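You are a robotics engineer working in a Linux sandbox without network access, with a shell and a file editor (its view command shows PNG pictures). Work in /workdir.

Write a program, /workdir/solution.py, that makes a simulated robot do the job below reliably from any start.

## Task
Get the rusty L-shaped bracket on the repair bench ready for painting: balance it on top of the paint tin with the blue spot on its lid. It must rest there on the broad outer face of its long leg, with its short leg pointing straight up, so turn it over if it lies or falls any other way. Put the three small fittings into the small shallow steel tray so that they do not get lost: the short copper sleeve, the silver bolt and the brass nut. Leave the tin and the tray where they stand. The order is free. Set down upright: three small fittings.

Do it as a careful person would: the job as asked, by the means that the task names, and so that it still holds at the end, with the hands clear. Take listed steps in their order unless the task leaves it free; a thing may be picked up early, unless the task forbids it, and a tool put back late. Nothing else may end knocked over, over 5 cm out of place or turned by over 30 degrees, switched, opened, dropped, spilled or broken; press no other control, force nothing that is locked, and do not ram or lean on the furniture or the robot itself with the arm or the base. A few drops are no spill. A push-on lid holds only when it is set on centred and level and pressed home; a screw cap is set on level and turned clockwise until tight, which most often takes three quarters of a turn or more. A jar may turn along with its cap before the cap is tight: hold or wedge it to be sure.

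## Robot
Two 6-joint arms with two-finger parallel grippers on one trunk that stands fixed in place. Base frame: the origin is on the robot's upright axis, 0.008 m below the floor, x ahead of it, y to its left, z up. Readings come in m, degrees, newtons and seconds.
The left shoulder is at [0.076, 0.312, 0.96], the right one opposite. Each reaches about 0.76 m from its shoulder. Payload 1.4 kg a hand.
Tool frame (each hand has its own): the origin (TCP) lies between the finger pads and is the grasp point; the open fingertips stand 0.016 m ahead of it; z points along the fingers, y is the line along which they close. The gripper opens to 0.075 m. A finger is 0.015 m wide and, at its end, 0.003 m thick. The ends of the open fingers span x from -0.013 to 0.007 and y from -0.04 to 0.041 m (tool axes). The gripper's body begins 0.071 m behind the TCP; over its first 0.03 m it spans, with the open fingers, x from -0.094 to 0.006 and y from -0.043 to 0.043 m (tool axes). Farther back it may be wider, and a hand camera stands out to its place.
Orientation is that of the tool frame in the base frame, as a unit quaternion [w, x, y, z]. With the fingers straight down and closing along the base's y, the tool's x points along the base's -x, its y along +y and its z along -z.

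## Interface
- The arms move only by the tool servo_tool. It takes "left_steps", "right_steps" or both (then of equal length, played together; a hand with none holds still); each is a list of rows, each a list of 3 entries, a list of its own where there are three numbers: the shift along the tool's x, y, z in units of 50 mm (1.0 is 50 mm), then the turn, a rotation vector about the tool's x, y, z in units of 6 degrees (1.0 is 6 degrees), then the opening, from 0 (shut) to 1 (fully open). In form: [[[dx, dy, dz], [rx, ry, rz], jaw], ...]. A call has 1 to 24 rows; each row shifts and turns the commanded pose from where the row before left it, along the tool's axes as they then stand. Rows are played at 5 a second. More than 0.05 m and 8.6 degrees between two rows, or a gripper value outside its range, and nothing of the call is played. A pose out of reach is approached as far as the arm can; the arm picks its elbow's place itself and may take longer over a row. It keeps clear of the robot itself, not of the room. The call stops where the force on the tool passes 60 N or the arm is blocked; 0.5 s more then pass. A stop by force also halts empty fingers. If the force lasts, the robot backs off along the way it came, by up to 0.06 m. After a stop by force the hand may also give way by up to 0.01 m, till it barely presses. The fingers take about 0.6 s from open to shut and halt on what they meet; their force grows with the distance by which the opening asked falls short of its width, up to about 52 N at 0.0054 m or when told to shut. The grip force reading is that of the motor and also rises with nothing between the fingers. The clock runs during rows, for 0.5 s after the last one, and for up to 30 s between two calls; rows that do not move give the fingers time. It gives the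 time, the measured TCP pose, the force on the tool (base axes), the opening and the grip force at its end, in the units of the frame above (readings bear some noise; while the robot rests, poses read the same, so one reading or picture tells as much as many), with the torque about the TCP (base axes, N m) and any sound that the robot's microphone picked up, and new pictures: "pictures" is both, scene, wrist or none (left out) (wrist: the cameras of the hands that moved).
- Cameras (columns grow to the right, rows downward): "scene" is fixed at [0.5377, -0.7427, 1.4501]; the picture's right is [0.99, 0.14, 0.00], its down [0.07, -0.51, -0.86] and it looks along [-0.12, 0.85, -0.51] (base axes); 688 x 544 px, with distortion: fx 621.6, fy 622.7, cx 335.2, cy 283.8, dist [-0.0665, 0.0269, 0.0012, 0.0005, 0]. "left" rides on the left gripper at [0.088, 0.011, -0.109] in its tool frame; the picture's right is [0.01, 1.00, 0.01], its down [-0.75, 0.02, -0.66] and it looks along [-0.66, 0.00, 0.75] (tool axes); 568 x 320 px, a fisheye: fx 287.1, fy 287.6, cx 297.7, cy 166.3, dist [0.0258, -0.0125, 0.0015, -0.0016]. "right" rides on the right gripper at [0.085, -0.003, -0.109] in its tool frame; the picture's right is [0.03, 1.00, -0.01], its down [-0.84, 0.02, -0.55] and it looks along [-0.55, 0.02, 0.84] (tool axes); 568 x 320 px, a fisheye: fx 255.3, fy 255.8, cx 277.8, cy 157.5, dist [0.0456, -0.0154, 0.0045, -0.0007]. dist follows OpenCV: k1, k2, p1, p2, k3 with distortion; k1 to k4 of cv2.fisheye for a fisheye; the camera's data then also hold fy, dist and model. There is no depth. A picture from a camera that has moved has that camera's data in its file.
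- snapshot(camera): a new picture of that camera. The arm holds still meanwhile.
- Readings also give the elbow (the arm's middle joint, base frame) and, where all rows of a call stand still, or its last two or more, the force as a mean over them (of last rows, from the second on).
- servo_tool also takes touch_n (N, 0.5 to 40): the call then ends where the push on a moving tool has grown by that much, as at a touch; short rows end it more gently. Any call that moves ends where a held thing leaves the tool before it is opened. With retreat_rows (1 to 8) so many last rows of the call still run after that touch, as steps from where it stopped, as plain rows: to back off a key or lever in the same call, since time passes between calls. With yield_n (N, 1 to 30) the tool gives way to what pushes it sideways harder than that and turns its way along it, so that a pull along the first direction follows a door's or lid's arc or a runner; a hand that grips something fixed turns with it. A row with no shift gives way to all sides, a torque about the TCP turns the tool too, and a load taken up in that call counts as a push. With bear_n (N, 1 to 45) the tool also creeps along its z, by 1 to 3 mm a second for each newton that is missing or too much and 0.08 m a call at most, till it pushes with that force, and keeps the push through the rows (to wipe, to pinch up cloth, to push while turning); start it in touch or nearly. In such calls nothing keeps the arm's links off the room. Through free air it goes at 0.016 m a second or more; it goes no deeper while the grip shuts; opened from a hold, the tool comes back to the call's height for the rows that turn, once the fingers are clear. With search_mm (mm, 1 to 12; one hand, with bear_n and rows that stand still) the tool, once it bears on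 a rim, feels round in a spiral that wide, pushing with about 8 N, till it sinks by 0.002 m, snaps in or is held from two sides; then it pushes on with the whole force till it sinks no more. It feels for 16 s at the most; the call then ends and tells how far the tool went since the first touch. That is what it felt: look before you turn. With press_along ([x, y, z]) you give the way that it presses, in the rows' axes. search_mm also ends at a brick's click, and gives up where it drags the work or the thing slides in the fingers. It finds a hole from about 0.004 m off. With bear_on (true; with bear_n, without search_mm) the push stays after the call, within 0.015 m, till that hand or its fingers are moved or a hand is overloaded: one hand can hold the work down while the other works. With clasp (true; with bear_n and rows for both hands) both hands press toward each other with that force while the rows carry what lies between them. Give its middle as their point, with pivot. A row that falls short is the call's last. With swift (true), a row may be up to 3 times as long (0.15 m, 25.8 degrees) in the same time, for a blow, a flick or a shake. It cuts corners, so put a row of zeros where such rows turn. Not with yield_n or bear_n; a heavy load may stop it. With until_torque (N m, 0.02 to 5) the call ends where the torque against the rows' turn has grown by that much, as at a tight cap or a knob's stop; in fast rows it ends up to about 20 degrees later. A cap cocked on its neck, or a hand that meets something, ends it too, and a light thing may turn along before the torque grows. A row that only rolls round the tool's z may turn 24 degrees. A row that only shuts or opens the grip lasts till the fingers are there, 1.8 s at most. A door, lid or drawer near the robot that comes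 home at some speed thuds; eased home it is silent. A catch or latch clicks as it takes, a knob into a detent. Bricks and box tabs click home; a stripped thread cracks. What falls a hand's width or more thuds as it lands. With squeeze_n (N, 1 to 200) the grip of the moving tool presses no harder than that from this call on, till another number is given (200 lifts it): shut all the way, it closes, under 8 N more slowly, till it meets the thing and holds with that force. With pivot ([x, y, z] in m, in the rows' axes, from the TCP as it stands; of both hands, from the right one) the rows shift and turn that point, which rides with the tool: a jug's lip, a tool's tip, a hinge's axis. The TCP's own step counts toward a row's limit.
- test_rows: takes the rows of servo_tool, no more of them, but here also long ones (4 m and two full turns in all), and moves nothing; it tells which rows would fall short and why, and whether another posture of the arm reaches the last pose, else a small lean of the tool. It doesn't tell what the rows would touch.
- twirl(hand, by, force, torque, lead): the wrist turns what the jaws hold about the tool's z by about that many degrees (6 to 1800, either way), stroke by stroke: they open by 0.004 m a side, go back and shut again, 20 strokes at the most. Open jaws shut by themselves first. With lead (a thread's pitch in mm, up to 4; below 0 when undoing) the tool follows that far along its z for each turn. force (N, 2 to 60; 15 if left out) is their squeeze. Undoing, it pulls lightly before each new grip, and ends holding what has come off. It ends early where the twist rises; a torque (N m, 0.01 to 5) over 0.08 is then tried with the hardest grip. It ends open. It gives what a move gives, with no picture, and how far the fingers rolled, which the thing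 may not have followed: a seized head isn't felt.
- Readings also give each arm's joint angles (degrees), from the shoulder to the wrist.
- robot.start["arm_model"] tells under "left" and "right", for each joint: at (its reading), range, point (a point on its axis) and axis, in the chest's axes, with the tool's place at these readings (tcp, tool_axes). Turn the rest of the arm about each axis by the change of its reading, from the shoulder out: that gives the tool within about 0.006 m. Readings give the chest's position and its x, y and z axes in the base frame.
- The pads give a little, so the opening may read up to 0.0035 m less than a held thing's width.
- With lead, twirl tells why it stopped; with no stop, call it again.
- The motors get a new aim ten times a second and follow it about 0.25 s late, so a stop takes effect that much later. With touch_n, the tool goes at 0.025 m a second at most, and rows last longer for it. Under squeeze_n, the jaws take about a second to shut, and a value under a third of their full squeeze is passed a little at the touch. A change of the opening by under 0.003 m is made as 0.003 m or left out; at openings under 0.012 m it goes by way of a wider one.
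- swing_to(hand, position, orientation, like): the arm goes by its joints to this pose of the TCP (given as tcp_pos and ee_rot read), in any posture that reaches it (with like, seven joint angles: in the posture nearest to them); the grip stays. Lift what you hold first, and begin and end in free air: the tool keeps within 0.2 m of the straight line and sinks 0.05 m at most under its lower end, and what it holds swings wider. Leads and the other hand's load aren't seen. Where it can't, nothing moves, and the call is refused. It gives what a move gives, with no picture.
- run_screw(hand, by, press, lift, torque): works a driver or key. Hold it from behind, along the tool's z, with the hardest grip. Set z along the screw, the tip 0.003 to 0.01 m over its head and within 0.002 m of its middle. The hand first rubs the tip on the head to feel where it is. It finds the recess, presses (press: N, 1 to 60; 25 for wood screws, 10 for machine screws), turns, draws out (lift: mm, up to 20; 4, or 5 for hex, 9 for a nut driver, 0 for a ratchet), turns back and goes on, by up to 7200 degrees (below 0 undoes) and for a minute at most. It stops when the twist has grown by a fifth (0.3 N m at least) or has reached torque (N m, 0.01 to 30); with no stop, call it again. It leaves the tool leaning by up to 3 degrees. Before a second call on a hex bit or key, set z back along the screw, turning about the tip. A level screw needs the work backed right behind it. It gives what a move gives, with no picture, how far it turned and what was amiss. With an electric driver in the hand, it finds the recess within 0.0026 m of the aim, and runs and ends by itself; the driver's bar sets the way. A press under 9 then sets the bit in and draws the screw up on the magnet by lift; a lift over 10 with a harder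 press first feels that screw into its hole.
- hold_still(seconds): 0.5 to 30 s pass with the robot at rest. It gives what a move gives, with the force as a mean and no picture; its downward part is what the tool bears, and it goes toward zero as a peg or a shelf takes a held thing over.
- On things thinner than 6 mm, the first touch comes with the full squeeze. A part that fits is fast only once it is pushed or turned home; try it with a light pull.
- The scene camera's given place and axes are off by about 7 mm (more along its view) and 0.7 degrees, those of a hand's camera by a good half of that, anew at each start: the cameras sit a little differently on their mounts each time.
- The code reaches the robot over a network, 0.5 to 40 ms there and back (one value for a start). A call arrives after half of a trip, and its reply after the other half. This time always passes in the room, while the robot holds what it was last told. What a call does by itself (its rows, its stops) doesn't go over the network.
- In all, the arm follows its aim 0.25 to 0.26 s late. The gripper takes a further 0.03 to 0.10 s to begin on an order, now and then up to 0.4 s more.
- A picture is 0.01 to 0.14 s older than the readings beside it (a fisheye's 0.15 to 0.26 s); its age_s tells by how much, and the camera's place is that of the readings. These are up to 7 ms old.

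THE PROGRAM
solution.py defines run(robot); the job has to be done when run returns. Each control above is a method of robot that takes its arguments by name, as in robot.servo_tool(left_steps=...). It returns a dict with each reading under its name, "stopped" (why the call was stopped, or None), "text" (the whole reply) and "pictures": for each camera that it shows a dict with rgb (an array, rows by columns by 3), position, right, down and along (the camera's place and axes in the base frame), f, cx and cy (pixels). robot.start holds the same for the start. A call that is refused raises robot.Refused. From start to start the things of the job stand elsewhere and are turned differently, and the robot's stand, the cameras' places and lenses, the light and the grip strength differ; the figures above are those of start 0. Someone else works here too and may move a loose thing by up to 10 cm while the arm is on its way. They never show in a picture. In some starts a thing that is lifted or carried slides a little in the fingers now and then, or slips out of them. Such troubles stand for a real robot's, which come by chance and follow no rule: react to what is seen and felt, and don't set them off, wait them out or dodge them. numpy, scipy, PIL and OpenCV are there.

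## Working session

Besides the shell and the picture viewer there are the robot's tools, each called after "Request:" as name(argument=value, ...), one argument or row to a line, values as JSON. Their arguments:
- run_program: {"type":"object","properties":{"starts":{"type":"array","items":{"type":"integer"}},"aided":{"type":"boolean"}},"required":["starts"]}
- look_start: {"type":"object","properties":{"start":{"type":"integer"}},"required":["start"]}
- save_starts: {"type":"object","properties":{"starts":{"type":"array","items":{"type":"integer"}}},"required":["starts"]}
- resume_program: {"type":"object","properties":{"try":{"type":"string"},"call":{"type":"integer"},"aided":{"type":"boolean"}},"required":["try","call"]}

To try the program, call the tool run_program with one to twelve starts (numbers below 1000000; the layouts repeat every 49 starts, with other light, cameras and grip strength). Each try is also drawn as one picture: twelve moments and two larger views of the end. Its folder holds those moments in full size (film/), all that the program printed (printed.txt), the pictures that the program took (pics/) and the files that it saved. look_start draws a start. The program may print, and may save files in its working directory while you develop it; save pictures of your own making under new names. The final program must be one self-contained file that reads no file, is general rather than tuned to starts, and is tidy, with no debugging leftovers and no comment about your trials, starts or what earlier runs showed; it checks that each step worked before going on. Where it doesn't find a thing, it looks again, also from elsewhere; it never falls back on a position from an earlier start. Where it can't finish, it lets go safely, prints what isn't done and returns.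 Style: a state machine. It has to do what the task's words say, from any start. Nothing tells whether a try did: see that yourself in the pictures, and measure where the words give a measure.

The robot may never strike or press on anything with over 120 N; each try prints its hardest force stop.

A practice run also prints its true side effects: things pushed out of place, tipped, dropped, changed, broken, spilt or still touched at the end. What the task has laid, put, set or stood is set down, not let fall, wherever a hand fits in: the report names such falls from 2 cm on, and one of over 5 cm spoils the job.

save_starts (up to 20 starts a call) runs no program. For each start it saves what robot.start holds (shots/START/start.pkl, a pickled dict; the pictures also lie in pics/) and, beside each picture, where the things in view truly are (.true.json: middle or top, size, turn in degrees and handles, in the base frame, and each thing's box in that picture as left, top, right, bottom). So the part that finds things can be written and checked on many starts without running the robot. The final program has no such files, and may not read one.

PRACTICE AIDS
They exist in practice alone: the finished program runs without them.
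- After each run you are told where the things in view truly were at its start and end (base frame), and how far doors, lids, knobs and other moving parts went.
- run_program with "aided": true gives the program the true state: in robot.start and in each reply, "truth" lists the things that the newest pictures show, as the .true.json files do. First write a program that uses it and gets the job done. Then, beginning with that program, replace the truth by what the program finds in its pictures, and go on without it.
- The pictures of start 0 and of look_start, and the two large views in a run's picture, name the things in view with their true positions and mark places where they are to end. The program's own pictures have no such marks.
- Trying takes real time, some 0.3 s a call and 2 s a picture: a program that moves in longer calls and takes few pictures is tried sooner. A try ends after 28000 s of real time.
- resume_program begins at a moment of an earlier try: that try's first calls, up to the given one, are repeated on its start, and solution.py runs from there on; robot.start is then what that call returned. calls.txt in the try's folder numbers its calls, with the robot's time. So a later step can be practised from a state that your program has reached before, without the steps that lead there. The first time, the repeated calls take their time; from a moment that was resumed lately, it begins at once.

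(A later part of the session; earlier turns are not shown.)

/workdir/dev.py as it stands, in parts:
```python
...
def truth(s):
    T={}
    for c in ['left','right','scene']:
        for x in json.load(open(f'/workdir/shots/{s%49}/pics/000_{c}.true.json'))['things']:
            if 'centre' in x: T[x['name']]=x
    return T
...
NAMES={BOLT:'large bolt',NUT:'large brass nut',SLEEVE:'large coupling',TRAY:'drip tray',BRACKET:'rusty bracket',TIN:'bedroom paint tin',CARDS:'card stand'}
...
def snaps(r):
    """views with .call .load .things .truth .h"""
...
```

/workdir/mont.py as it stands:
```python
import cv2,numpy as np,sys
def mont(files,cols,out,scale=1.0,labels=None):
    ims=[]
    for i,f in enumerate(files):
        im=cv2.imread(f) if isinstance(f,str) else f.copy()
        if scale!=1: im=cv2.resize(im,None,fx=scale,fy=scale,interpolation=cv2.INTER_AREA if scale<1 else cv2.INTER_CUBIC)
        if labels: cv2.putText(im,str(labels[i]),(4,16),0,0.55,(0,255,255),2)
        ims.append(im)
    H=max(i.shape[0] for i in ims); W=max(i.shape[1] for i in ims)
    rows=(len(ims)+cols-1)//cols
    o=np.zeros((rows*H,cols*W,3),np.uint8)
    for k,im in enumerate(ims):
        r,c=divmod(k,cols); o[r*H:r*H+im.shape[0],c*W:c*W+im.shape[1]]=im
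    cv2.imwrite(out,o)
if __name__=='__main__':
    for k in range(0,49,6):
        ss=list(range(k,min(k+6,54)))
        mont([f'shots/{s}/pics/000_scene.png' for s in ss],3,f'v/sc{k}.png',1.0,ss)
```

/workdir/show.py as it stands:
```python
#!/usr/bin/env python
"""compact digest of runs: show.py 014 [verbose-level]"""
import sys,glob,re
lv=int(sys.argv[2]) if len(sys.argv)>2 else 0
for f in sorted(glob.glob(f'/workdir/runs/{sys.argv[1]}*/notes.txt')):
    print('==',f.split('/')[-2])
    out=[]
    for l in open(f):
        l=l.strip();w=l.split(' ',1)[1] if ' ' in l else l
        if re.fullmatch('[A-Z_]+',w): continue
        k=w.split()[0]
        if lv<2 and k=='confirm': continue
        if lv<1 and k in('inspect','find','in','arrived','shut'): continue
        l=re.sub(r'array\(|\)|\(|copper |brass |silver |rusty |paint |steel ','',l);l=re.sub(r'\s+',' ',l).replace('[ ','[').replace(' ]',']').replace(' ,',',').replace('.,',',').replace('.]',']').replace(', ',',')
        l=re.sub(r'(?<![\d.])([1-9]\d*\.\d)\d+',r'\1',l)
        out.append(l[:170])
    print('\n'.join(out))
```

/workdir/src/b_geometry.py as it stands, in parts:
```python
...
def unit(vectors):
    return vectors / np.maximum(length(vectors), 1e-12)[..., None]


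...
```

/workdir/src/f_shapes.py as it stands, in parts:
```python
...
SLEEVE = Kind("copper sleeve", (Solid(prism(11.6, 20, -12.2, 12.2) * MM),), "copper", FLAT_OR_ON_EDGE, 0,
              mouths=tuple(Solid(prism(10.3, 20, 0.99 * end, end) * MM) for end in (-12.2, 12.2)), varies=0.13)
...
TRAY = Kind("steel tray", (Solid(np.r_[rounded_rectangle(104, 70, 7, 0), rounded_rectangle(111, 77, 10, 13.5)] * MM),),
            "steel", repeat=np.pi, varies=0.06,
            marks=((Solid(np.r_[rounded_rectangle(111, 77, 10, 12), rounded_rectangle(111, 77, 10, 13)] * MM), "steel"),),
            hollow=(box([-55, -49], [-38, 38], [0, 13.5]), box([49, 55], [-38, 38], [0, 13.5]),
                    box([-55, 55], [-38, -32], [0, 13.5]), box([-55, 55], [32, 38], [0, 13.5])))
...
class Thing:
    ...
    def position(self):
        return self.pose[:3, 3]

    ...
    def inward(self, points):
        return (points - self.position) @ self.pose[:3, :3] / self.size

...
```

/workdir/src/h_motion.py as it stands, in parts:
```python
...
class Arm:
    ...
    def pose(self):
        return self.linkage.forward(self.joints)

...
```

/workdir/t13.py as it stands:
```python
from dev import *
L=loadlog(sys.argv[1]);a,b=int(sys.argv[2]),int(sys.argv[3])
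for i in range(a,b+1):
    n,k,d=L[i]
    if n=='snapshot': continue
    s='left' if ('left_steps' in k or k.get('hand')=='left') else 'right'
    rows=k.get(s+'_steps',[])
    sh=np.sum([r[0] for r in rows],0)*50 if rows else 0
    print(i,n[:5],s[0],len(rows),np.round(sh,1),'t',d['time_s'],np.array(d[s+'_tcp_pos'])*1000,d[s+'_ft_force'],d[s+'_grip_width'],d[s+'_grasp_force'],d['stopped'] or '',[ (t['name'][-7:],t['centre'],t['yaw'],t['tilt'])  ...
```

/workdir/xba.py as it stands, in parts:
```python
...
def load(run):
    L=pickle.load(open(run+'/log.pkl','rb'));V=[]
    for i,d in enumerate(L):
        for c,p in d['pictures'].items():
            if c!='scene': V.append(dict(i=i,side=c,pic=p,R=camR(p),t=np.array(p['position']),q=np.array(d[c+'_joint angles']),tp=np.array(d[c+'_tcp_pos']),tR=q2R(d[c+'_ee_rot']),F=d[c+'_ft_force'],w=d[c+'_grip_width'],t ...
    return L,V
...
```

View /workdir/v/a.png

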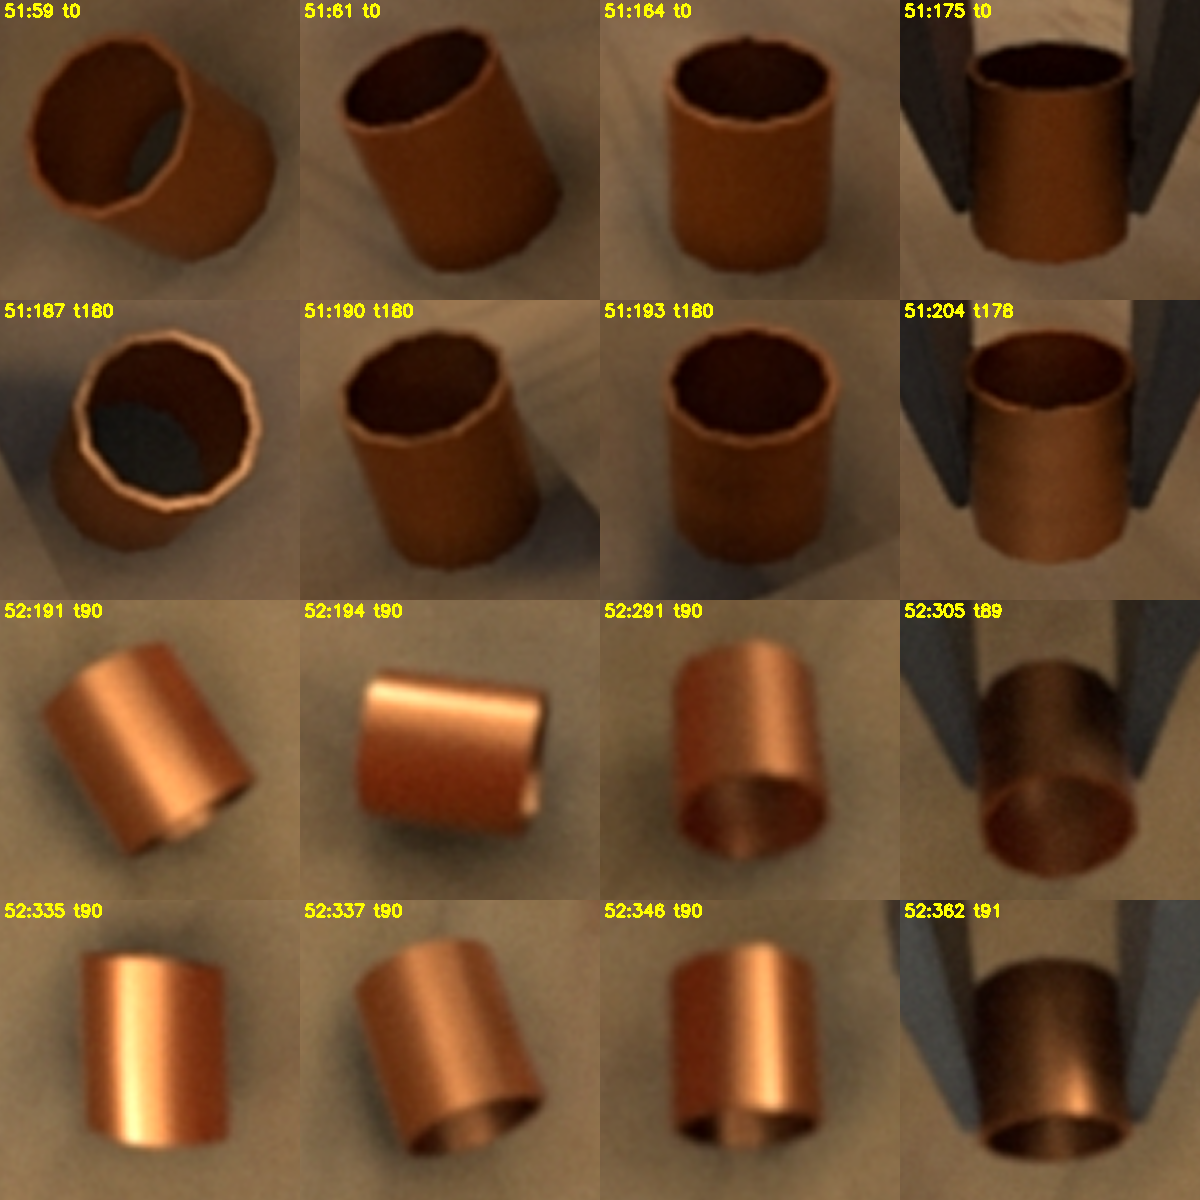

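```bash
cd /workdir && ls runs | sed 's/_.*//' | sort | uniq -c | tr '\n' ' '; grep -l -E "slipped|not in the fingers|left the" runs/0{13,14,15,16,17,18,19,20,21,22,23,24,25}*/printed.txt 2>/dev/null | while read f; do echo $f; grep -E "slipped|not in the fingers|left the" $f; done; cat src/h_motion.py
```

```text
      1 004       1 005       4 006       1 007       1 008       2 009       1 010       8 011       2 012       2 013       4 014       6 015       6 016       1 017       6 018       1 019       6 020      10 021       8 022       1 023       8 024      10 025       7 026 runs/013_start1/printed.txt
RELEASE: the right arm stopped: stopped in row 13 (right hand): the held thing left the tool; the commanded pose is now the measured one
LIFT: the rusty bracket is not in the fingers
LIFT: the rusty bracket is not in the fingers
runs/014_start1/printed.txt
LIFT: the right arm stopped: stopped in row 6 (right hand): the held thing left the tool; the commanded pose is now the measured one
CARRY: the rusty bracket is not in the fingers
runs/015_start5/printed.txt
CARRY: the right arm stopped: stopped in row 2 (right hand): the held thing left the tool; the commanded pose is now the measured one
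runs/015_start6/printed.txt
CARRY: the right arm stopped: stopped in row 8 (right hand): the held thing left the tool; the commanded pose is now the measured one
runs/020_start35/printed.txt
CARRY: the right arm stopped: stopped in row 9 (right hand): the held thing left the tool; the commanded pose is now the measured one
runs/021_start14/printed.txt
CARRY: the left arm stopped: stopped in row 6 (left hand): the held thing left the tool; the commanded pose is now the measured one
LIFT: the left arm stopped: stopped in row 6 (left hand): the held thing left the tool; the commanded pose is now the measured one
runs/021_start28/printed.txt
GRIP: the left arm stopped: stopped in row 3 (left hand): the held thing left the tool; the commanded pose is now the measured one
runs/025_start41/printed.txt
CARRY: the left arm stopped: stopped in row 15 (left hand): the held thing left the tool; the commanded pose is now the measured one
runs/025_start43/printed.txt
CARRY: the left arm stopped: stopped in row 7 (left hand): the held thing left the tool; the commanded pose is now the measured one
# ------------------------------------------------------------------------------------------ motion

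class Trouble(Exception):
    """A step did not go as planned."""


class Slipped(Trouble):
    """A thing has left the fingers."""


def finger_balls():
    """Small balls over both faces of one finger. They grow towards the root, to leave a margin there."""
    stations = gripper_parts(0)[0].reshape(-1, 4, 3)[::-1]
    balls = []
    for z in np.array([16, 12, 7, 1, -6, -14, -23, -33, -45, -58, -71]) * MM:
        front, back, thick = (np.interp(z, stations[:, 0, Z], stations[:, k, axis]) for k, axis in ((0, X), (2, X), (1, Y)))
        radius = (16 * MM - z) * 0.06
        count = int(np.ceil((front - back) / (5 * MM + 2 * radius))) + 1
        balls.append(grid(np.linspace(back, front, count), [radius / 2, thick], [z], [radius]))
    return np.concatenate(balls)


FINGER_BALLS = finger_balls()
PALM_EDGE = np.array([-94, 0, -76]) * MM
PALM_BALLS = np.r_[grid(np.linspace(-88, -2, 5), np.linspace(-38, 38, 5), [-83], [19]), grid([-84], [0], [-104], [20]),
                   grid([-44], [0], np.linspace(-112, -190, 4), [38])] * MM


def fingertip_height(tool, opening):
    """The height of the fingertips' lowest corner."""
    x, y, z = np.moveaxis(tool[..., Z, :3], -1, 0)
    return tool[..., Z, 3] + np.minimum(7 * x, -6 * x) * MM + 16 * MM * z - np.abs(y) * (opening / 2 + 3 * MM)


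class Arm:
    """Moves one arm. Its poses and joint angles are the true ones, with the reading errors taken out."""

    def __init__(self, robot, side):
        self.robot = robot
        self.side = side
        self.reply = robot.start
        self.hand = HandModel(side, robot.start)
        self.aim = self.hand.read_pose(robot.start)
        self.aim_is_exact = False
        self.jaws = FULL_OPENING
        self.slack = np.zeros(6)
        self.load = None
        self.tried = []     # joint angles not to be chosen again soon, as where steps have failed

    @property
    def linkage(self):
        return self.hand.linkage

    @property
    def joints(self):
        read = self.hand.read_joints(self.reply)
        return read + self.hand.joint_error(read) + self.slack

    @property
    def pose(self):
        return self.linkage.forward(self.joints)

    @property
    def opening(self):
        return self.reply[self.side + "_grip_width"]

    @property
    def held(self):
        """The load where it now is; self.load has its pose in the tool frame."""
        return replace(self.load, pose=self.pose @ self.load.pose)

    @property
    def droop(self):
        """About how far the joints give under the load."""
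        return np.array([0, 0.8, 0.5, 0.8, 0, 0]) * DEG * (self.load is not None and self.load.kind is BRACKET)

    @property
    def unhindered(self):
        """The joint angles that the arm would come to if nothing held it back."""
        return self.joints + self.hand.nominal.inverse(self.aim) + self.droop - self.hand.read_joints(self.reply)

    def as_read(self, joints):
        return joints - self.hand.joint_error(joints) - self.slack

    def margin(self, joints):
        """How far the joints are from their limits; a straight arm counts as out of reach."""
        read = joints - self.hand.joint_error(self.hand.read_joints(self.reply))
        return np.minimum(self.linkage.margin(read), joints[..., 2] - Linkage.LOWEST[2])

    def posture(self, azimuth, radius, height, pitch, roll=0.0, yaw=0.0):
        """The tool's pose at a place given about the shoulder, leaning outward by the pitch."""
        heading = turn(Z, azimuth)
        position = heading[..., X] * np.expand_dims(radius, -1) + self.linkage.base
        position[..., Z] = height
        return make_pose(heading @ turn(Y, np.pi - pitch) @ turn(X, yaw) @ turn(Z, roll), position)

    def balls(self, joints, opening):
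        """Centres and radii of balls that fill the hand and the arm."""
        points, axes, tool = self.linkage.chain(joints)
        camera = carry(self.hand.mount, [[0, 0, -12 * MM]])[0]
        stalk = np.linspace([-0.02, 0, -0.118, 0.011], [*camera, 0.011], 8)
        local = np.r_[FINGER_BALLS, FINGER_BALLS * [1, -1, 1, 1], PALM_BALLS, stalk, [[*camera, 0.012]]]
        shoulder, elbow, pitch, yaw = (points[..., j, :] for j in (1, 2, 3, 4))
        motors = np.stack([yaw - 0.045 * axes[..., 4, :], yaw - 0.072 * axes[..., 4, :], pitch], -2)
        links = [np.linspace(start, end, 6, axis=-2) for start, end in ((elbow, pitch), ((shoulder + elbow) / 2, elbow))]
        centres = np.concatenate([carry(tool, local[:, :3]), motors, *links], -2)
        spread = (tool[..., :3, Y] * np.expand_dims(opening, -1) / 2)[..., None, :]
        centres[..., :2 * len(FINGER_BALLS), :] += np.repeat([1, -1], len(FINGER_BALLS))[:, None] * spread
        return centres, np.r_[local[:, 3], np.full(15, 0.048)]

    def call(self, control, **arguments):
        self.reply = getattr(self.robot, control)(**arguments)
        if self.reply["stopped"] or "out of reach" in self.reply["text"]:
            self.aim, self.aim_is_exact = self.hand.read_pose(self.reply), False
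            raise Trouble(f"the {self.side} arm stopped: {self.reply['stopped'] or 'out of reach'}")

    def play(self, aims, **options):
        """Sends the commanded pose through the given poses, one row each."""
        steps = invert(np.array([self.aim, *aims[:-1]])) @ aims
        rows = [[(step[:3, 3] / 0.05).tolist(), (rotation_vector(step[:3, :3]) / (6 * DEG)).tolist(),
                 float(self.jaws / FULL_OPENING)] for step in steps]
        self.call("servo_tool", **{self.side + "_steps": rows}, **options)
        self.aim = aims[-1]

    def anchor_aim(self):
        """Names the commanded pose outright, since rows only add to it. For free air only."""
        q = self.hand.nominal.inverse(self.aim) / DEG
        sign = -1 if self.side == "left" else 1
        self.call("swing_to", hand=self.side, position=self.aim[:3, 3].tolist(),
                  orientation=np.roll(Rotation.from_matrix(self.aim[:3, :3]).as_quat(), 1).tolist(),
                  like=np.r_[sign * q[0], q[1], 0, q[2], q[3], 90 + sign * q[4], sign * q[5]].tolist())
        self.aim_is_exact = True

    def follow(self, route, pace=1.0):
        """Moves through the given joint angles, starting and ending gently."""
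        nominal = self.hand.nominal
        corners = [nominal.inverse(self.aim), *nominal.limited(self.as_read(np.array(route)) - self.droop)]
        fine = np.concatenate([np.linspace(a, b, 12) for a, b in zip(corners, corners[1:])])
        poses = nominal.forward(fine)
        steps = invert(poses[:-1]) @ poses[1:]
        effort = np.maximum(length(steps[:, :3, 3]) / 0.045, length(rotation_vector(steps[:, :3, :3])) / (8 * DEG))
        effort = np.r_[0, np.cumsum(effort + 1e-9)]
        calls = int(effort[-1] / pace / 20) + 1
        rows = np.arange(int(effort[-1] / pace / calls) + 5)
        speed = np.tile(np.minimum(np.minimum(rows, rows[::-1]) + 1, 5), calls)
        progress = effort[-1] * np.cumsum(speed) / speed.sum()
        for aims in np.split(nominal.forward(np.stack([np.interp(progress, effort, q) for q in fine.T], -1)), calls):
            self.play(aims)

    def glide(self, start, end, pace=0.4):
        """Moves the TCP along a straight line between two poses of the same orientation."""
        self.follow(self.linkage.inverse(np.linspace(start, end, 6)), pace)

    def nudge(self, shift, twist=(0, 0, 0)):
        nominal = self.hand.nominal
        aim = make_pose(rotation_matrix(twist) @ self.aim[:3, :3], self.aim[:3, 3] + shift)
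        ends = nominal.inverse(self.aim), nominal.limited(nominal.inverse(aim))
        self.play(nominal.forward(np.linspace(*ends, min(2 + int(length(shift) / (3 * MM)), 20))[1:]))

    def settle(self, goal):
        """Takes out what the soft joints leave between the tool and its goal."""
        for _ in range(5):
            shift, twist = difference(goal, self.pose)
            if length(shift) > 1.5 * MM or length(twist) > 1.2 * DEG:
                self.nudge(at_most(0.8 * shift, 12 * MM), at_most(0.6 * twist, 2 * DEG))

    def relax(self):
        """Brings the commanded pose to where the hand is, so that it presses on nothing."""
        shift, twist = difference(self.hand.read_pose(self.reply), self.aim)
        self.nudge(shift, at_most(twist, 8 * DEG))

    def feel_towards(self, goal, way, beyond=0.0):
        """Goes on in small steps till the goal is passed by so much or the hand is held up; returns what is left."""
        left, lag, sent = [], [], [0.0]
        for _ in range(30):
            miss = (goal - self.pose)[:3, 3]
            left.append(miss @ way)
            lag.append((self.linkage.forward(self.unhindered) - self.pose)[:3, 3] @ way)
            in_vain, most_lag = np.array([1.5, 4] if left[-1] < 3 * MM else [8, 11]) * MM
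            since = np.flatnonzero(sent[-1] - np.array(sent) >= in_vain)
            stalled = len(since) > 0 and left[since[-1]] - left[-1] < 0.6 * MM and lag[-1] > most_lag
            if stalled or lag[-1] - max(lag[0], 0) > 18 * MM or left[-1] + beyond < 0.5 * MM:
                break
            step = min(np.clip(0.4 * left[-1], 2 * MM, 12 * MM), left[-1] + beyond)
            self.nudge(step * way + at_most(0.7 * (miss - left[-1] * way), 8 * MM))
            sent.append(sent[-1] + step)
        if length(miss - left[-1] * way) > 8 * MM:
            raise Trouble(f"the {self.side} hand was held off its way")
        return left[-1]

    def set_jaws(self, opening, **options):
        self.jaws = float(np.clip(opening, 0, FULL_OPENING))
        self.play([self.aim] * 3, **options)

    def picture(self):
        self.play([self.aim] * 2, pictures="wrist")
        return View(self.hand, self.reply)
```

```bash
cd /workdir && python show.py 026_start59 1 | tail -22 | cut -c1-200; ls runs/026_start59; python t13.py 026_start59 245 330 bracket | grep -E "bracket|thud" | cut -c1-260
```

```text
[204] shut 0.0234 0.0241 32.5
[206] in hand sleeve 0.84 0.85 0.59 [-1.0 -0.134 -1.3] [-0.268 -0.205 -0.221]
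[209] in hand sleeve 0.84 0.85 0.59 [-1.1 -0.09 -0.607] [-0.303 0.56 -0.447]
[222] down -0.8 [-0.743 -0.547 0.77] [0.7,0.4,0.8]
[232] inspect sleeve [0.76,0,0.76,0,0.33,1,0.34,1] [1.0,1.0,[0.443,-0.194,0.919],[0.253,0.748,0],0]
[232] plan bracket 0 tin right 0.3 w 5 [[-40,25,88,28,11,13],31,0.0,[-10,-5,96,49,1,1],31,0.0]
[245] arrived -0.4 [-0.007 -0.545 0.486] [-0.036 -0.245 0.816]
[247] shut 0.0046 0.0049 58.2
[249] in hand bracket 0.9 0.9 0.77 [-0.316 1.1 2.0] [-1.2 3.2 -0.789]
[250] FAULT bracket [0.43 -0.297 1.1] 203
[251] TROUBLE let go
[258] find bracket [0.7,0,[0.427,-0.301,1.0],0.68,0,[0.622,-0.567,0.903],0.68,4,[0.615,-0.561,0.934]]
[263] inspect bracket [0.62,0,0.62,0,0.42,0,0.42,0] [0.93,0.982,[0.429,-0.304,1.0],[1.9,-2.6,0],0]
[263] plan bracket 0 tin right 0.2 w 5 [[-11,4,83,66,3,5],31,0.0,[-10,7,79,66,1,1],31,0.0]
[275] arrived 0.0 [0.031 1.2 -0.076] [-0.291 0.402 -0.406]
[277] shut 0.0046 0.0049 58.1
[279] in hand bracket 0.84 0.87 0.77 [-2.3 1.3 4.1] [-1.7 5.4 -0.469]
[283] in hand bracket 0.87 0.88 0.77 [-1.3 1.1 2.1] [-1.2 5.1 -0.965]
[296] down 0.6 [-0.85 -0.018 -0.593] [3.6,0.3,3.5]
[305] inspect bracket [0.63,0,0.63,0,0.43,3,0.4,0] [1.0,0.98,[0.439,-0.288,1.0],[0.583,2.2,0],0]
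[317] inspect bolt [0.6,0] [0.94,0.985,[0.473,-0.169,0.914],[0.77,-2.1,-0],0]
[318] cpu 249 rss 523
calls.txt
film
film.png
log.pkl
notes.txt
pics
printed.txt
snap.pkl
solution.py
249 servo r 2 [0. 0. 0.] t 581.9 [ 411.8 -622.2  975.4] [-0.8, -1.0, -4.5] 0.0046 58.3  [('bracket', [0.477, -0.592, 0.971], 33.0, 2)] 
254 servo r 2 [0. 0. 0.] t 593.0 [ 318.6 -246.7 1098.9] [-0.1, -0.8, 0.6] 0.0147 0.1  [('bracket', [0.417, -0.303, 1.061], 75.0, 0)] 
256 servo r 2 [0. 0. 0.] t 598.1 [ 545.9 -140.9 1144.5] [-1.9, -1.3, 0.8] 0.0147 0.0  [('bracket', [0.417, -0.303, 1.061], 75.0, 0)] 
258 servo r 2 [0. 0. 0.] t 605.0 [ 406.8 -445.4 1109.1] [2.7, 0.1, 2.7] 0.0147 0.0  [('bracket', [0.417, -0.303, 1.061], 75.0, 0)] 
261 servo r 2 [0. 0. 0.] t 619.6 [ 334.  -402.7 1027.4] [1.0, 0.1, 1.8] 0.0147 0.0  [('bracket', [0.417, -0.303, 1.061], 75.0, 0)] 
263 servo r 2 [0. 0. 0.] t 623.4 [ 307.8 -289.8 1052.4] [1.6, 0.6, 0.4] 0.0147 0.1  [('bracket', [0.417, -0.303, 1.061], 75.0, 0)] 
267 servo r 2 [0. 0. 0.] t 638.9 [ 388.3 -371.2 1108.2] [1.1, 0.8, 0.2] 0.0304 0.2  [('bracket', [0.417, -0.303, 1.061], 75.0, 0)] 
279 servo r 2 [0. 0. 0.] t 654.6 [ 384.7 -374.5 1111.5] [-3.8, 0.4, -6.0] 0.0046 57.9  [('bracket', [0.41, -0.304, 1.107], 73.0, 1)] 
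283 servo r 2 [0. 0. 0.] t 659.7 [ 405.4 -362.1 1109.3] [-1.8, -0.9, -3.0] 0.0046 57.9  [('bracket', [0.423, -0.29, 1.105], 79.0, 1)] 
303 servo r 2 [0. 0. 0.] t 683.7 [ 282.8 -338.8 1026.4] [0.4, -0.8, 0.4] 0.0304 0.1  [('bracket', [0.431, -0.29, 1.061], 79.0, 0)] 
305 servo r 2 [0. 0. 0.] t 687.3 [ 354.6 -322.4 1060.4] [-2.8, -1.5, -1.9] 0.0304 0.2  [('bracket', [0.431, -0.29, 1.061], 79.0, 0)] 
307 servo r 2 [0. 0. 0.] t 695.6 [ 307.  -295.8  999.3] [2.0, 0.9, 1.3] 0.0304 0.1  [('bracket', [0.431, -0.29, 1.061], 79.0, 0)] 
309 servo r 2 [0. 0. 0.] t 700.9 [ 492.  -181.3 1035.5] [4.0, 2.0, 2.0] 0.0304 0.0  [('bracket', [0.431, -0.29, 1.061], 79.0, 0)] 
311 servo r 2 [0. 0. 0.] t 708.5 [ 342.8 -190.2 1049.7] [3.8, 1.8, 2.8] 0.0304 0.2  [('bracket', [0.431, -0.29, 1.061], 79.0, 0)] 
313 servo r 2 [0. 0. 0.] t 712.8 [ 355.4 -116.   979.1] [-1.7, -1.1, -0.1] 0.0304 0.0  [('bracket', [0.431, -0.29, 1.061], 79.0, 0)] 
315 servo r 2 [0. 0. 0.] t 717.3 [ 480.4 -154.9  978.6] [-2.6, -2.2, -0.8] 0.0304 0.1  [('bracket', [0.431, -0.29, 1.061], 79.0, 0)] 
317 servo r 2 [0. 0. 0.] t 722.0 [ 444.  -136.6 1000. ] [-3.1, -2.7, -2.1] 0.0304 0.1  [('bracket', [0.431, -0.29, 1.061], 79.0, 0)] Traceback (most recent call last):
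  File "/workdir/t13.py", line 4, in <module>
    n,k,d=L[i]
          ~^^^
IndexError: list index out of range
```

```bash
cd /workdir && python - <<'E'
import pickle,numpy as np
for r in '013_start1 014_start1 015_start5 015_start6 020_start35 021_start14 021_start28 025_start41 025_start43'.split():
    try: L=pickle.load(open(f'runs/{r}/log.pkl','rb'))
    except Exception as e: print(r,e);continue
    for i,(n,k,d) in enumerate(L):
        if isinstance(d,dict) and d.get('stopped') and 'left the tool' in d['stopped']:
            s='left' if 'left_steps' in k else 'right'
            p=np.array(d[s+'_tcp_pos'])
            def T(js):
                o={}
                for j in js:
                    if L[j][2].get('pictures'):
                        for t in L[j][2].get('truth',[]):
                            if 'centre' in t and any(w in t['name'] for w in('bolt','nut','coupling','bracket')): o.setdefault(t['name'].split()[-1],(j,t['centre'],t['yaw'],t['tilt']))
                return o
            a=T(range(i,0,-1));b=T(range(i+1,len(L)))
            print(r,i,'t',d['time_s'],p,d.get('sound'),'prev t',L[i-1][2]['time_s'],L[i-1][2][s+'_tcp_pos'])
            for x in a:
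                if x in b and np.abs(np.array(a[x][1])-b[x][1]).max()>.004: print('   ',x,a[x],b[x])
E
```

```text
Traceback (most recent call last):
  File "<stdin>", line 16, in <module>
  File "<stdin>", line 14, in T
KeyError: 'yaw'
```

```bash
cd /workdir && cat > slips.py <<'E'
"""slips.py RUNGLOB... : what each real slip did"""
import pickle,numpy as np,sys,glob
for f in sorted(sum([glob.glob(f'runs/{a}/log.pkl') for a in sys.argv[1:]],[])):
    r=f.split('/')[1]
    if 'left the tool' not in open(f.replace('log.pkl','printed.txt')).read(): continue
    L=pickle.load(open(f,'rb'))
    for i,(n,k,d) in enumerate(L):
        if isinstance(d,dict) and d.get('stopped') and 'left the tool' in d['stopped']:
            s='left' if 'left_steps' in k else 'right'
            p=np.array(d[s+'_tcp_pos'])
            def T(js):
                o={}
                for j in js:
                    if L[j][2].get('pictures'):
                        for t in L[j][2].get('truth',[]):
                            if 'centre' in t and any(w in t['name'] for w in('bolt','nut','coupling','bracket')): o.setdefault(t['name'].split()[-1],(j,t['centre'],t.get('yaw'),t.get('tilt')))
                return o
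            a=T(range(i,0,-1));b=T(range(i+1,len(L)))
            print(r,i,'t',d['time_s'],p,d.get('sound'),'prev t',L[i-1][2]['time_s'],L[i-1][2][s+'_tcp_pos'],d[s+'_grip_width'])
            for x in a:
                if x in b and np.abs(np.array(a[x][1])-b[x][1]).max()>.004: print('   ',x,a[x],b[x])
E
python slips.py '01[3-9]*' '02[0-5]*'
```

```text
013_start1 233 t 502.7 [0.3853 0.114  1.0362] None prev t 499.4 [0.3948, 0.1142, 1.0191] 0.0282
    bracket (225, [0.464, 0.01, 1.047], -37.0, 8) (236, [0.429, 0.16, 0.868], 8.0, 180)
014_start1 273 t 523.5 [ 0.4076 -0.131   0.9715] None prev t 521.8 [0.41, -0.1312, 0.9258] 0.0
    bracket (263, [0.441, -0.21, 0.908], -74.0, 90) (278, [0.434, -0.212, 0.908], -71.0, 90)
015_start5 254 t 577.9 [ 0.5914 -0.1024  1.1021] None prev t 576.8 [0.5798, -0.114, 1.0933] 0.0
    bracket (252, [0.647, -0.365, 0.922], -60.0, 1) (258, [0.551, -0.231, 0.921], -32.0, 0)
015_start6 293 t 641.8 [ 0.512  -0.0744  0.9715] None prev t 638.6 [0.5102, 0.0699, 0.97] 0.0
    coupling (292, [0.517, 0.067, 0.955], 169.0, 1) (297, [0.536, -0.017, 0.92], 147.0, 0)
020_start35 173 t 404.6 [ 0.5204 -0.2063  1.0333] None prev t 401.4 [0.5297, -0.2962, 0.9806] 0.0
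    bracket (172, [0.494, -0.368, 0.971], -122.0, 1) (177, [0.514, -0.296, 0.934], -93.0, 0)
021_start14 269 t 599.2 [0.6374 0.2242 0.9713] None prev t 596.3 [0.6625, 0.2253, 0.9466] 0.0
    coupling (268, [0.679, 0.229, 0.939], -78.0, 87) (273, [0.641, 0.262, 0.912], -168.0, 90)
021_start14 385 t 850.8 [0.6203 0.3035 0.9423] None prev t 848.8 [0.6306, 0.3044, 0.9177] 0.0
    coupling (372, [0.634, 0.306, 0.912], -160.0, 90) (389, [0.648, 0.32, 0.912], 24.0, 90)
021_start28 252 t 583.6 [ 0.6417 -0.0403  0.9428] None prev t 582.0 [0.6411, -0.0386, 0.9365] 0.0
025_start41 131 t 457.6 [0.4365 0.0894 0.9522] None prev t 453.3 [0.4483, 0.2767, 0.9458] 0.0
    bolt (130, [0.447, 0.274, 0.935], -109.0, 4) (135, [0.441, 0.101, 0.898], -175.0, 60)
    drawer (37, [0.874, -0.524, 1.321], None, None) (251, [0.903, -0.286, 1.321], None, None)
025_start43 173 t 447.9 [0.4917 0.1522 0.9772] None prev t 444.9 [0.5488, 0.0415, 0.9601] 0.0
    coupling (172, [0.55, 0.037, 0.948], 51.0, 2) (177, [0.54, 0.153, 0.914], -154.0, 90)
```

```bash
cd /workdir && cat > t44.py <<'E'
from dev import *
for r,c,drop,wrong in [('026_start49',200,(0.59,0.087),1),('026_start52',200,(0.434,0.077),1),('026_start54',225,(0.597,0.119),1),('026_start56',215,(0.516,0.035),0),('025_start43',190,(0.4917,0.1522),0)]:
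    V=snaps(r);v=[v for v in V if v.call<=c][-1];t=v.things[SLEEVE];t0=[v for v in V if SLEEVE in v.things][2].things[SLEEVE]
    top=t.pose[:3,Z]*(-1 if wrong else 1);d=t.position[:2]-drop
    print(r,t.rest,'true top',top,'disp',d*1000,'along',d@top[:2]*1000,'travel',unit(drop-t0.position[:2]),'tray',v.things[TRAY].inward(np.r_[drop,0])[:2]*1000,v.truth[NAMES[SLEEVE]])
E
python t44.py
```

```text
026_start49 1 true top [ 0.938 -0.345 -0.   ] disp [-25.755  10.246] along -27.70858277483635 travel [-0.965 -0.261] tray [-136.54  -36.07] {'name': 'large coupling', 'centre': [0.522, 0.025, 0.919], 'size': [0.023, 0.023, 0.024], 'yaw': 36.0, 'tilt': 90, 'foot_top_z': [0.903, 0.935]}
026_start52 1 true top [-0.461  0.887  0.   ] disp [48.909 47.9  ] along 19.964912096988 travel [-0.765 -0.644] tray [ 46.574 -48.761] {'name': 'large coupling', 'centre': [0.496, 0.115, 0.908], 'size': [0.022, 0.022, 0.023], 'yaw': 27.0, 'tilt': 90, 'foot_top_z': [0.893, 0.924]}
026_start54 1 true top [0.35  0.937 0.   ] disp [-5.967 34.935] along 30.64015264201978 travel [-0.73  -0.684] tray [ 58.579 -18.965] {'name': 'large coupling', 'centre': [0.587, 0.156, 0.903], 'size': [0.023, 0.023, 0.024], 'yaw': 160.0, 'tilt': 90, 'foot_top_z': [0.886, 0.919]}
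026_start56 1 true top [ 0.638 -0.77   0.   ] disp [ 44.587 -15.082] along 40.076507976847346 travel [-0.866 -0.5  ] tray [ 42.033 -38.52 ] {'name': 'large coupling', 'centre': [0.555, 0.018, 0.918], 'size': [0.024, 0.024, 0.025], 'yaw': 39.0, 'tilt': 90, 'foot_top_z': [0.901, 0.935]}
025_start43 1 true top [-0.455  0.891 -0.   ] disp [45.624 -3.265] along -23.652629292083848 travel [-0.453  0.891] tray [-42.838 -39.872] {'name': 'large coupling', 'centre': [0.54, 0.153, 0.914], 'size': [0.023, 0.023, 0.024], 'yaw': -154.0, 'tilt': 90, 'foot_top_z': [0.897, 0.93]}
```

```bash
cd /workdir && for s in 49 51 52 54 56 58 59; do echo == $s; python show.py 026_start$s 1 | grep -E "FAULT bra|inspect bracket|plan bracket|inspect tin" | cut -c1-170; done; tail -5 runs/026_start59/printed.txt; sed -n 245,256p runs/026_start59/calls.txt | cut -c1-200; python t13.py 026_start59 283 303 | cut -c1-200
```

```text
== 49
[48] inspect tin [0.74,0,0.74,0] [0.98,0.993,[0.619,-0.143,0.965],[-0.617,0.552,-0],0]
[59] inspect bracket [0.69,0,0.7,0,0.63,0,0.63,0] [1.0,0.98,[0.499,-0.229,0.903],[-0.005,1.7,0],0]
[275] plan bracket 0 tin right 0.6 w 5 [[26,18,103,16,29,27],31,0.0,[18,33,55,44,-13,-12],31,0.0]
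[294] FAULT bracket [0.595 -0.16 1.0] 170
[307] inspect bracket [0.72,0,0.72,0,0.56,0,0.44,0] [1.0,0.98,[0.5,-0.198,0.904],[-0.162,0.184,0],0]
[307] plan bracket 0 tin right 0.5 w 5 [[24,7,118,5,4,3],31,0.0,[19,32,55,44,-13,-11],31,0.0]
[362] inspect bracket [0.5,0,0.5,0,0.36,0,0.36,4] [1.0,0.98,[0.627,-0.151,1.0],[1.9,-1.3,0],0]
== 51
[49] inspect tin [0.8,0,0.83,0] [1.0,0.995,[0.537,-0.239,0.951],[0.118,0.515,0],0]
[57] inspect bracket [0.82,0,0.82,0,0.69,0,0.69,0] [1.0,0.98,[0.471,-0.406,0.89],[0.401,0.928,0],0]
[232] plan bracket 0 tin right 4.2 w 5 [[7,6,132,-20,35,17],31,0.0,[14,-4,113,3,-1,-0],31,0.0]
[249] FAULT bracket [0.468 -0.277 1.0] 153
[262] inspect bracket [0.76,0,0.76,0,0.57,0,0.57,0] [1.0,0.98,[0.403,-0.301,0.891],[-0.359,1.3,0],0]
[262] plan bracket 0 tin right 0.5 w 5 [[-2,-7,123,49,-29,-61],31,0.0,[13,25,59,64,-6,-10],31,0.0]
[309] inspect bracket [0.56,0,0.47,1,0.43,4,0.18,3] [1.0,0.98,[0.543,-0.261,1.0],[2.5,-2.3,0],0]
== 52
[49] inspect tin [0.83,0,0.83,0] [0.96,1.0,[0.376,-0.117,0.954],[0.423,-1.2,0],0]
[59] inspect bracket [0.81,0,0.81,0,0.69,0,0.69,0] [1.0,0.98,[0.389,-0.292,0.894],[0.966,0.899,0],0]
[194] plan bracket 0 tin right 5.2 w 29 [[3,8,110,35,-25,-39],55,0.0,[30,12,79,53,-0,-0],55,0.0]
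[212] FAULT bracket [0.366 -0.125 1.0] 189
[233] inspect bracket [0.4,0,0.61,0,0.4,0,0.4,0] [1.0,0.98,[0.362,-0.126,1.0],[-0.405,3.1,0],0]
[233] plan bracket 0 tin left 0.4 w 5 [[-45,30,56,50,8,8],31,0.0,[-47,26,63,47,-2,-2],31,0.0]
[286] inspect bracket [0.54,0,0.54,0,0.35,0,0.28,3] [1.0,0.98,[0.368,-0.128,1.0],[-1.7,-3.4,0],0]
== 54
[49] inspect tin [0.78,0,0.77,0] [1.0,0.991,[0.64,-0.151,0.95],[-0.441,0.808,0],0]
[60] inspect bracket [0.82,0,0.82,0,0.6,0,0.6,0] [1.0,0.98,[0.655,-0.368,0.889],[-0.771,0.822,0],0]
[215] plan bracket 0 tin right 0.6 w 5 [[-7,33,86,15,-27,-24],31,0.0,[18,34,57,38,-11,-9],31,0.0]
[235] FAULT bracket [0.619 -0.174 1.0] 169
[248] inspect bracket [0.81,1,0.81,1,0.64,1,0.64,1] [1.0,0.98,[0.564,-0.239,0.904],[-0.74,-0.001,-0],0]
[248] plan bracket 1 tin right 1.6 w 5 [[12,28,84,49,-8,-22],31,0.0,[31,49,53,64,69,-105],31,-0.0]
[300] inspect bracket [0.65,0,0.34,0,0.27,3,0.34,0] [1.0,0.98,[0.651,-0.145,1.0],[1.4,0.939,0],0]
== 56
[50] inspect tin [0.71,0,0.71,0] [0.84,0.989,[0.663,-0.188,0.964],[-2.2,1.3,0],0]
[59] inspect bracket [0.55,0,0.56,0,0.42,0,0.42,0] [1.0,0.98,[0.611,-0.377,0.902],[-0.164,1.5,0],0]
[207] plan bracket 0 tin right 0.7 w 5 [[-19,31,89,5,-15,-11],31,0.0,[8,37,53,36,13,9],31,0.0]
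[224] FAULT bracket [0.607 -0.373 1.0] 130
[236] inspect bracket [0.76,0,0.76,0,0.73,0,0.73,0] [1.0,0.98,[0.573,-0.389,0.902],[-0.134,-0.228,0],0]
[236] plan bracket 0 tin right 0.7 w 5 [[-11,16,111,0,23,16],31,0.0,[8,36,53,35,13,9],31,0.0]
[287] inspect bracket [0.57,0,0.57,0,0.43,3,0.38,3] [0.97,0.98,[0.671,-0.173,1.0],[6.7,1.3,0],0]
== 58
[49] inspect tin [0.78,0,0.78,0] [1.0,0.997,[0.544,0.004,0.959],[0.053,-0.017,0],0]
[60] inspect bracket [0.75,0,0.75,0,0.62,0,0.61,0] [1.0,0.98,[0.543,-0.203,0.898],[1.2,1.1,0],0]
[225] plan bracket 0 tin right 5.6 w 5 [[28,52,46,58,57,62],31,0.0,[38,24,72,24,-2,-1],31,0.0]
[246] FAULT bracket [0.522 -0.167 0.983] 79
[259] inspect bracket [0.65,0,0.65,0,0.56,0,0.56,0] [1.0,0.98,[0.485,-0.151,0.898],[-0.228,2.1,0],0]
[259] plan bracket 0 tin right 0.5 w 5 [[35,18,102,17,25,25],31,0.0,[36,31,57,45,-11,-10],31,0.0]
[308] inspect bracket [0.63,0,0.28,0,0.24,0,0.27,3] [1.0,0.98,[0.553,-0.002,1.0],[2.6,2.1,0],0]
== 59
[49] inspect tin [0.81,0,0.81,0] [1.0,1.0,[0.438,-0.303,0.963],[0.809,-0.328,0],0]
[57] inspect bracket [0.8,0,0.8,0,0.54,0,0.54,0] [1.0,0.98,[0.496,-0.599,0.902],[-0.536,0.511,0],0]
[232] plan bracket 0 tin right 0.3 w 5 [[-40,25,88,28,11,13],31,0.0,[-10,-5,96,49,1,1],31,0.0]
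[250] FAULT bracket [0.43 -0.297 1.1] 203
[263] inspect bracket [0.62,0,0.62,0,0.42,0,0.42,0] [0.93,0.982,[0.429,-0.304,1.0],[1.9,-2.6,0],0]
[263] plan bracket 0 tin right 0.2 w 5 [[-11,4,83,66,3,5],31,0.0,[-10,7,79,66,1,1],31,0.0]
[305] inspect bracket [0.63,0,0.63,0,0.43,3,0.4,0] [1.0,0.98,[0.439,-0.288,1.0],[0.583,2.2,0],0]
CARRY: let go
CARRY: let go
Done: the bracket rests on the tin and the fittings are in the tray.
245 574.7 s servo_tool
246 577.7 s servo_tool
247 578.8 s servo_tool
248 580.9 s servo_tool
249 581.9 s servo_tool
250 586.1 s servo_tool
251 587.5 s servo_tool
252 589.6 s servo_tool
253 592.1 s servo_tool
254 593.0 s servo_tool
255 597.2 s servo_tool
256 598.1 s servo_tool
283 servo r 2 [0. 0. 0.] t 659.7 [ 405.4 -362.1 1109.3] [-1.8, -0.9, -3.0] 0.0046 57.9  [] 
284 servo r 5 [ 3.3 -0.1 11.6] t 662.2 [ 410.8 -362.9 1095.4] [2.7, -0.6, 1.1] 0.0046 58.5   
285 servo r 4 [ 5.  -0.2  8.8] t 663.6 [ 411.1 -362.4 1083.4] [7.7, -2.2, 4.2] 0.0046 58.2   
286 servo r 2 [ 2.3 -0.6  4.6] t 664.5 [ 410.7 -362.7 1078.5] [5.4, -1.2, 2.6] 0.0046 57.8   
287 servo r 2 [ 1.  -0.3  3.1] t 665.5 [ 411.7 -363.2 1076.5] [3.7, -0.4, 0.9] 0.0046 58.0   
288 servo r 1 [ 1.2 -0.1  2.1] t 666.2 [ 411.4 -362.9 1073.1] [4.4, -1.0, 1.1] 0.0046 58.0   
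289 servo r 1 [ 0.6 -0.3  1.9] t 666.9 [ 411.2 -363.9 1071.5] [4.0, -0.9, 0.8] 0.0046 57.9   
290 servo r 1 [0.1 0.4 1.1] t 667.7 [ 411.6 -363.7 1071.1] [7.8, -1.4, 3.7] 0.0046 58.1   
291 servo r 1 [0.1 0.2 0.6] t 668.4 [ 411.5 -363.1 1069.9] [2.4, -0.2, -0.7] 0.0046 58.0   
292 servo r 1 [ 0.7 -0.2  2. ] t 669.1 [ 411.7 -363.1 1067.9] [6.2, -1.0, 2.6] 0.0046 57.8   
293 servo r 1 [ 0.8 -0.2  1.9] t 669.8 [ 412.  -362.8 1066.3] [6.4, -2.1, 2.3] 0.0046 58.1   
294 servo r 1 [ 0.9 -0.4  1.8] t 670.6 [ 411.8 -363.3 1065.5] [5.0, -1.3, 2.6] 0.0046 58.1   
295 servo r 1 [ 0.8 -0.1  1.8] t 671.3 [ 412.6 -362.8 1065. ] [1.2, 0.6, 0.0] 0.0046 58.2   
296 servo r 1 [ 1.2 -0.5  1.6] t 672.0 [ 412.9 -363.4 1065. ] [3.6, 0.3, 3.5] 0.0046 57.8   
297 servo r 2 [ 4.3 -0.9  1.3] t 672.9 [ 412.6 -363.1 1064.9] [2.0, -0.4, 3.1] 0.0046 58.2   
298 servo r 3 [0. 0. 0.] t 674.0 [ 411.6 -363.  1064.4] [-3.6, 0.2, -2.9] 0.0105 0.1   
299 servo r 1 [-0.9 -0.  -1.8] t 674.8 [ 411.5 -363.2 1066.8] [2.0, -0.3, 1.8] 0.0105 0.0   
300 servo r 3 [0. 0. 0.] t 676.1 [ 411.6 -362.9 1066.7] [0.6, 0.3, -0.2] 0.0304 0.0   
301 servo r 7 [-12.3  -0.4 -40.6] t 678.1 [ 404.3 -361.4 1109.9] [-4.6, 1.1, -4.1] 0.0304 0.1   
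302 servo r 19 [ 60.  137.3   9.3] t 682.7 [ 282.9 -338.7 1026.4] [-1.2, -1.1, -2.4] 0.0304 0.1   
303 servo r 2 [0. 0. 0.] t 683.7 [ 282.8 -338.8 1026.4] [0.4, -0.8, 0.4] 0.0304 0.1  [] 
```

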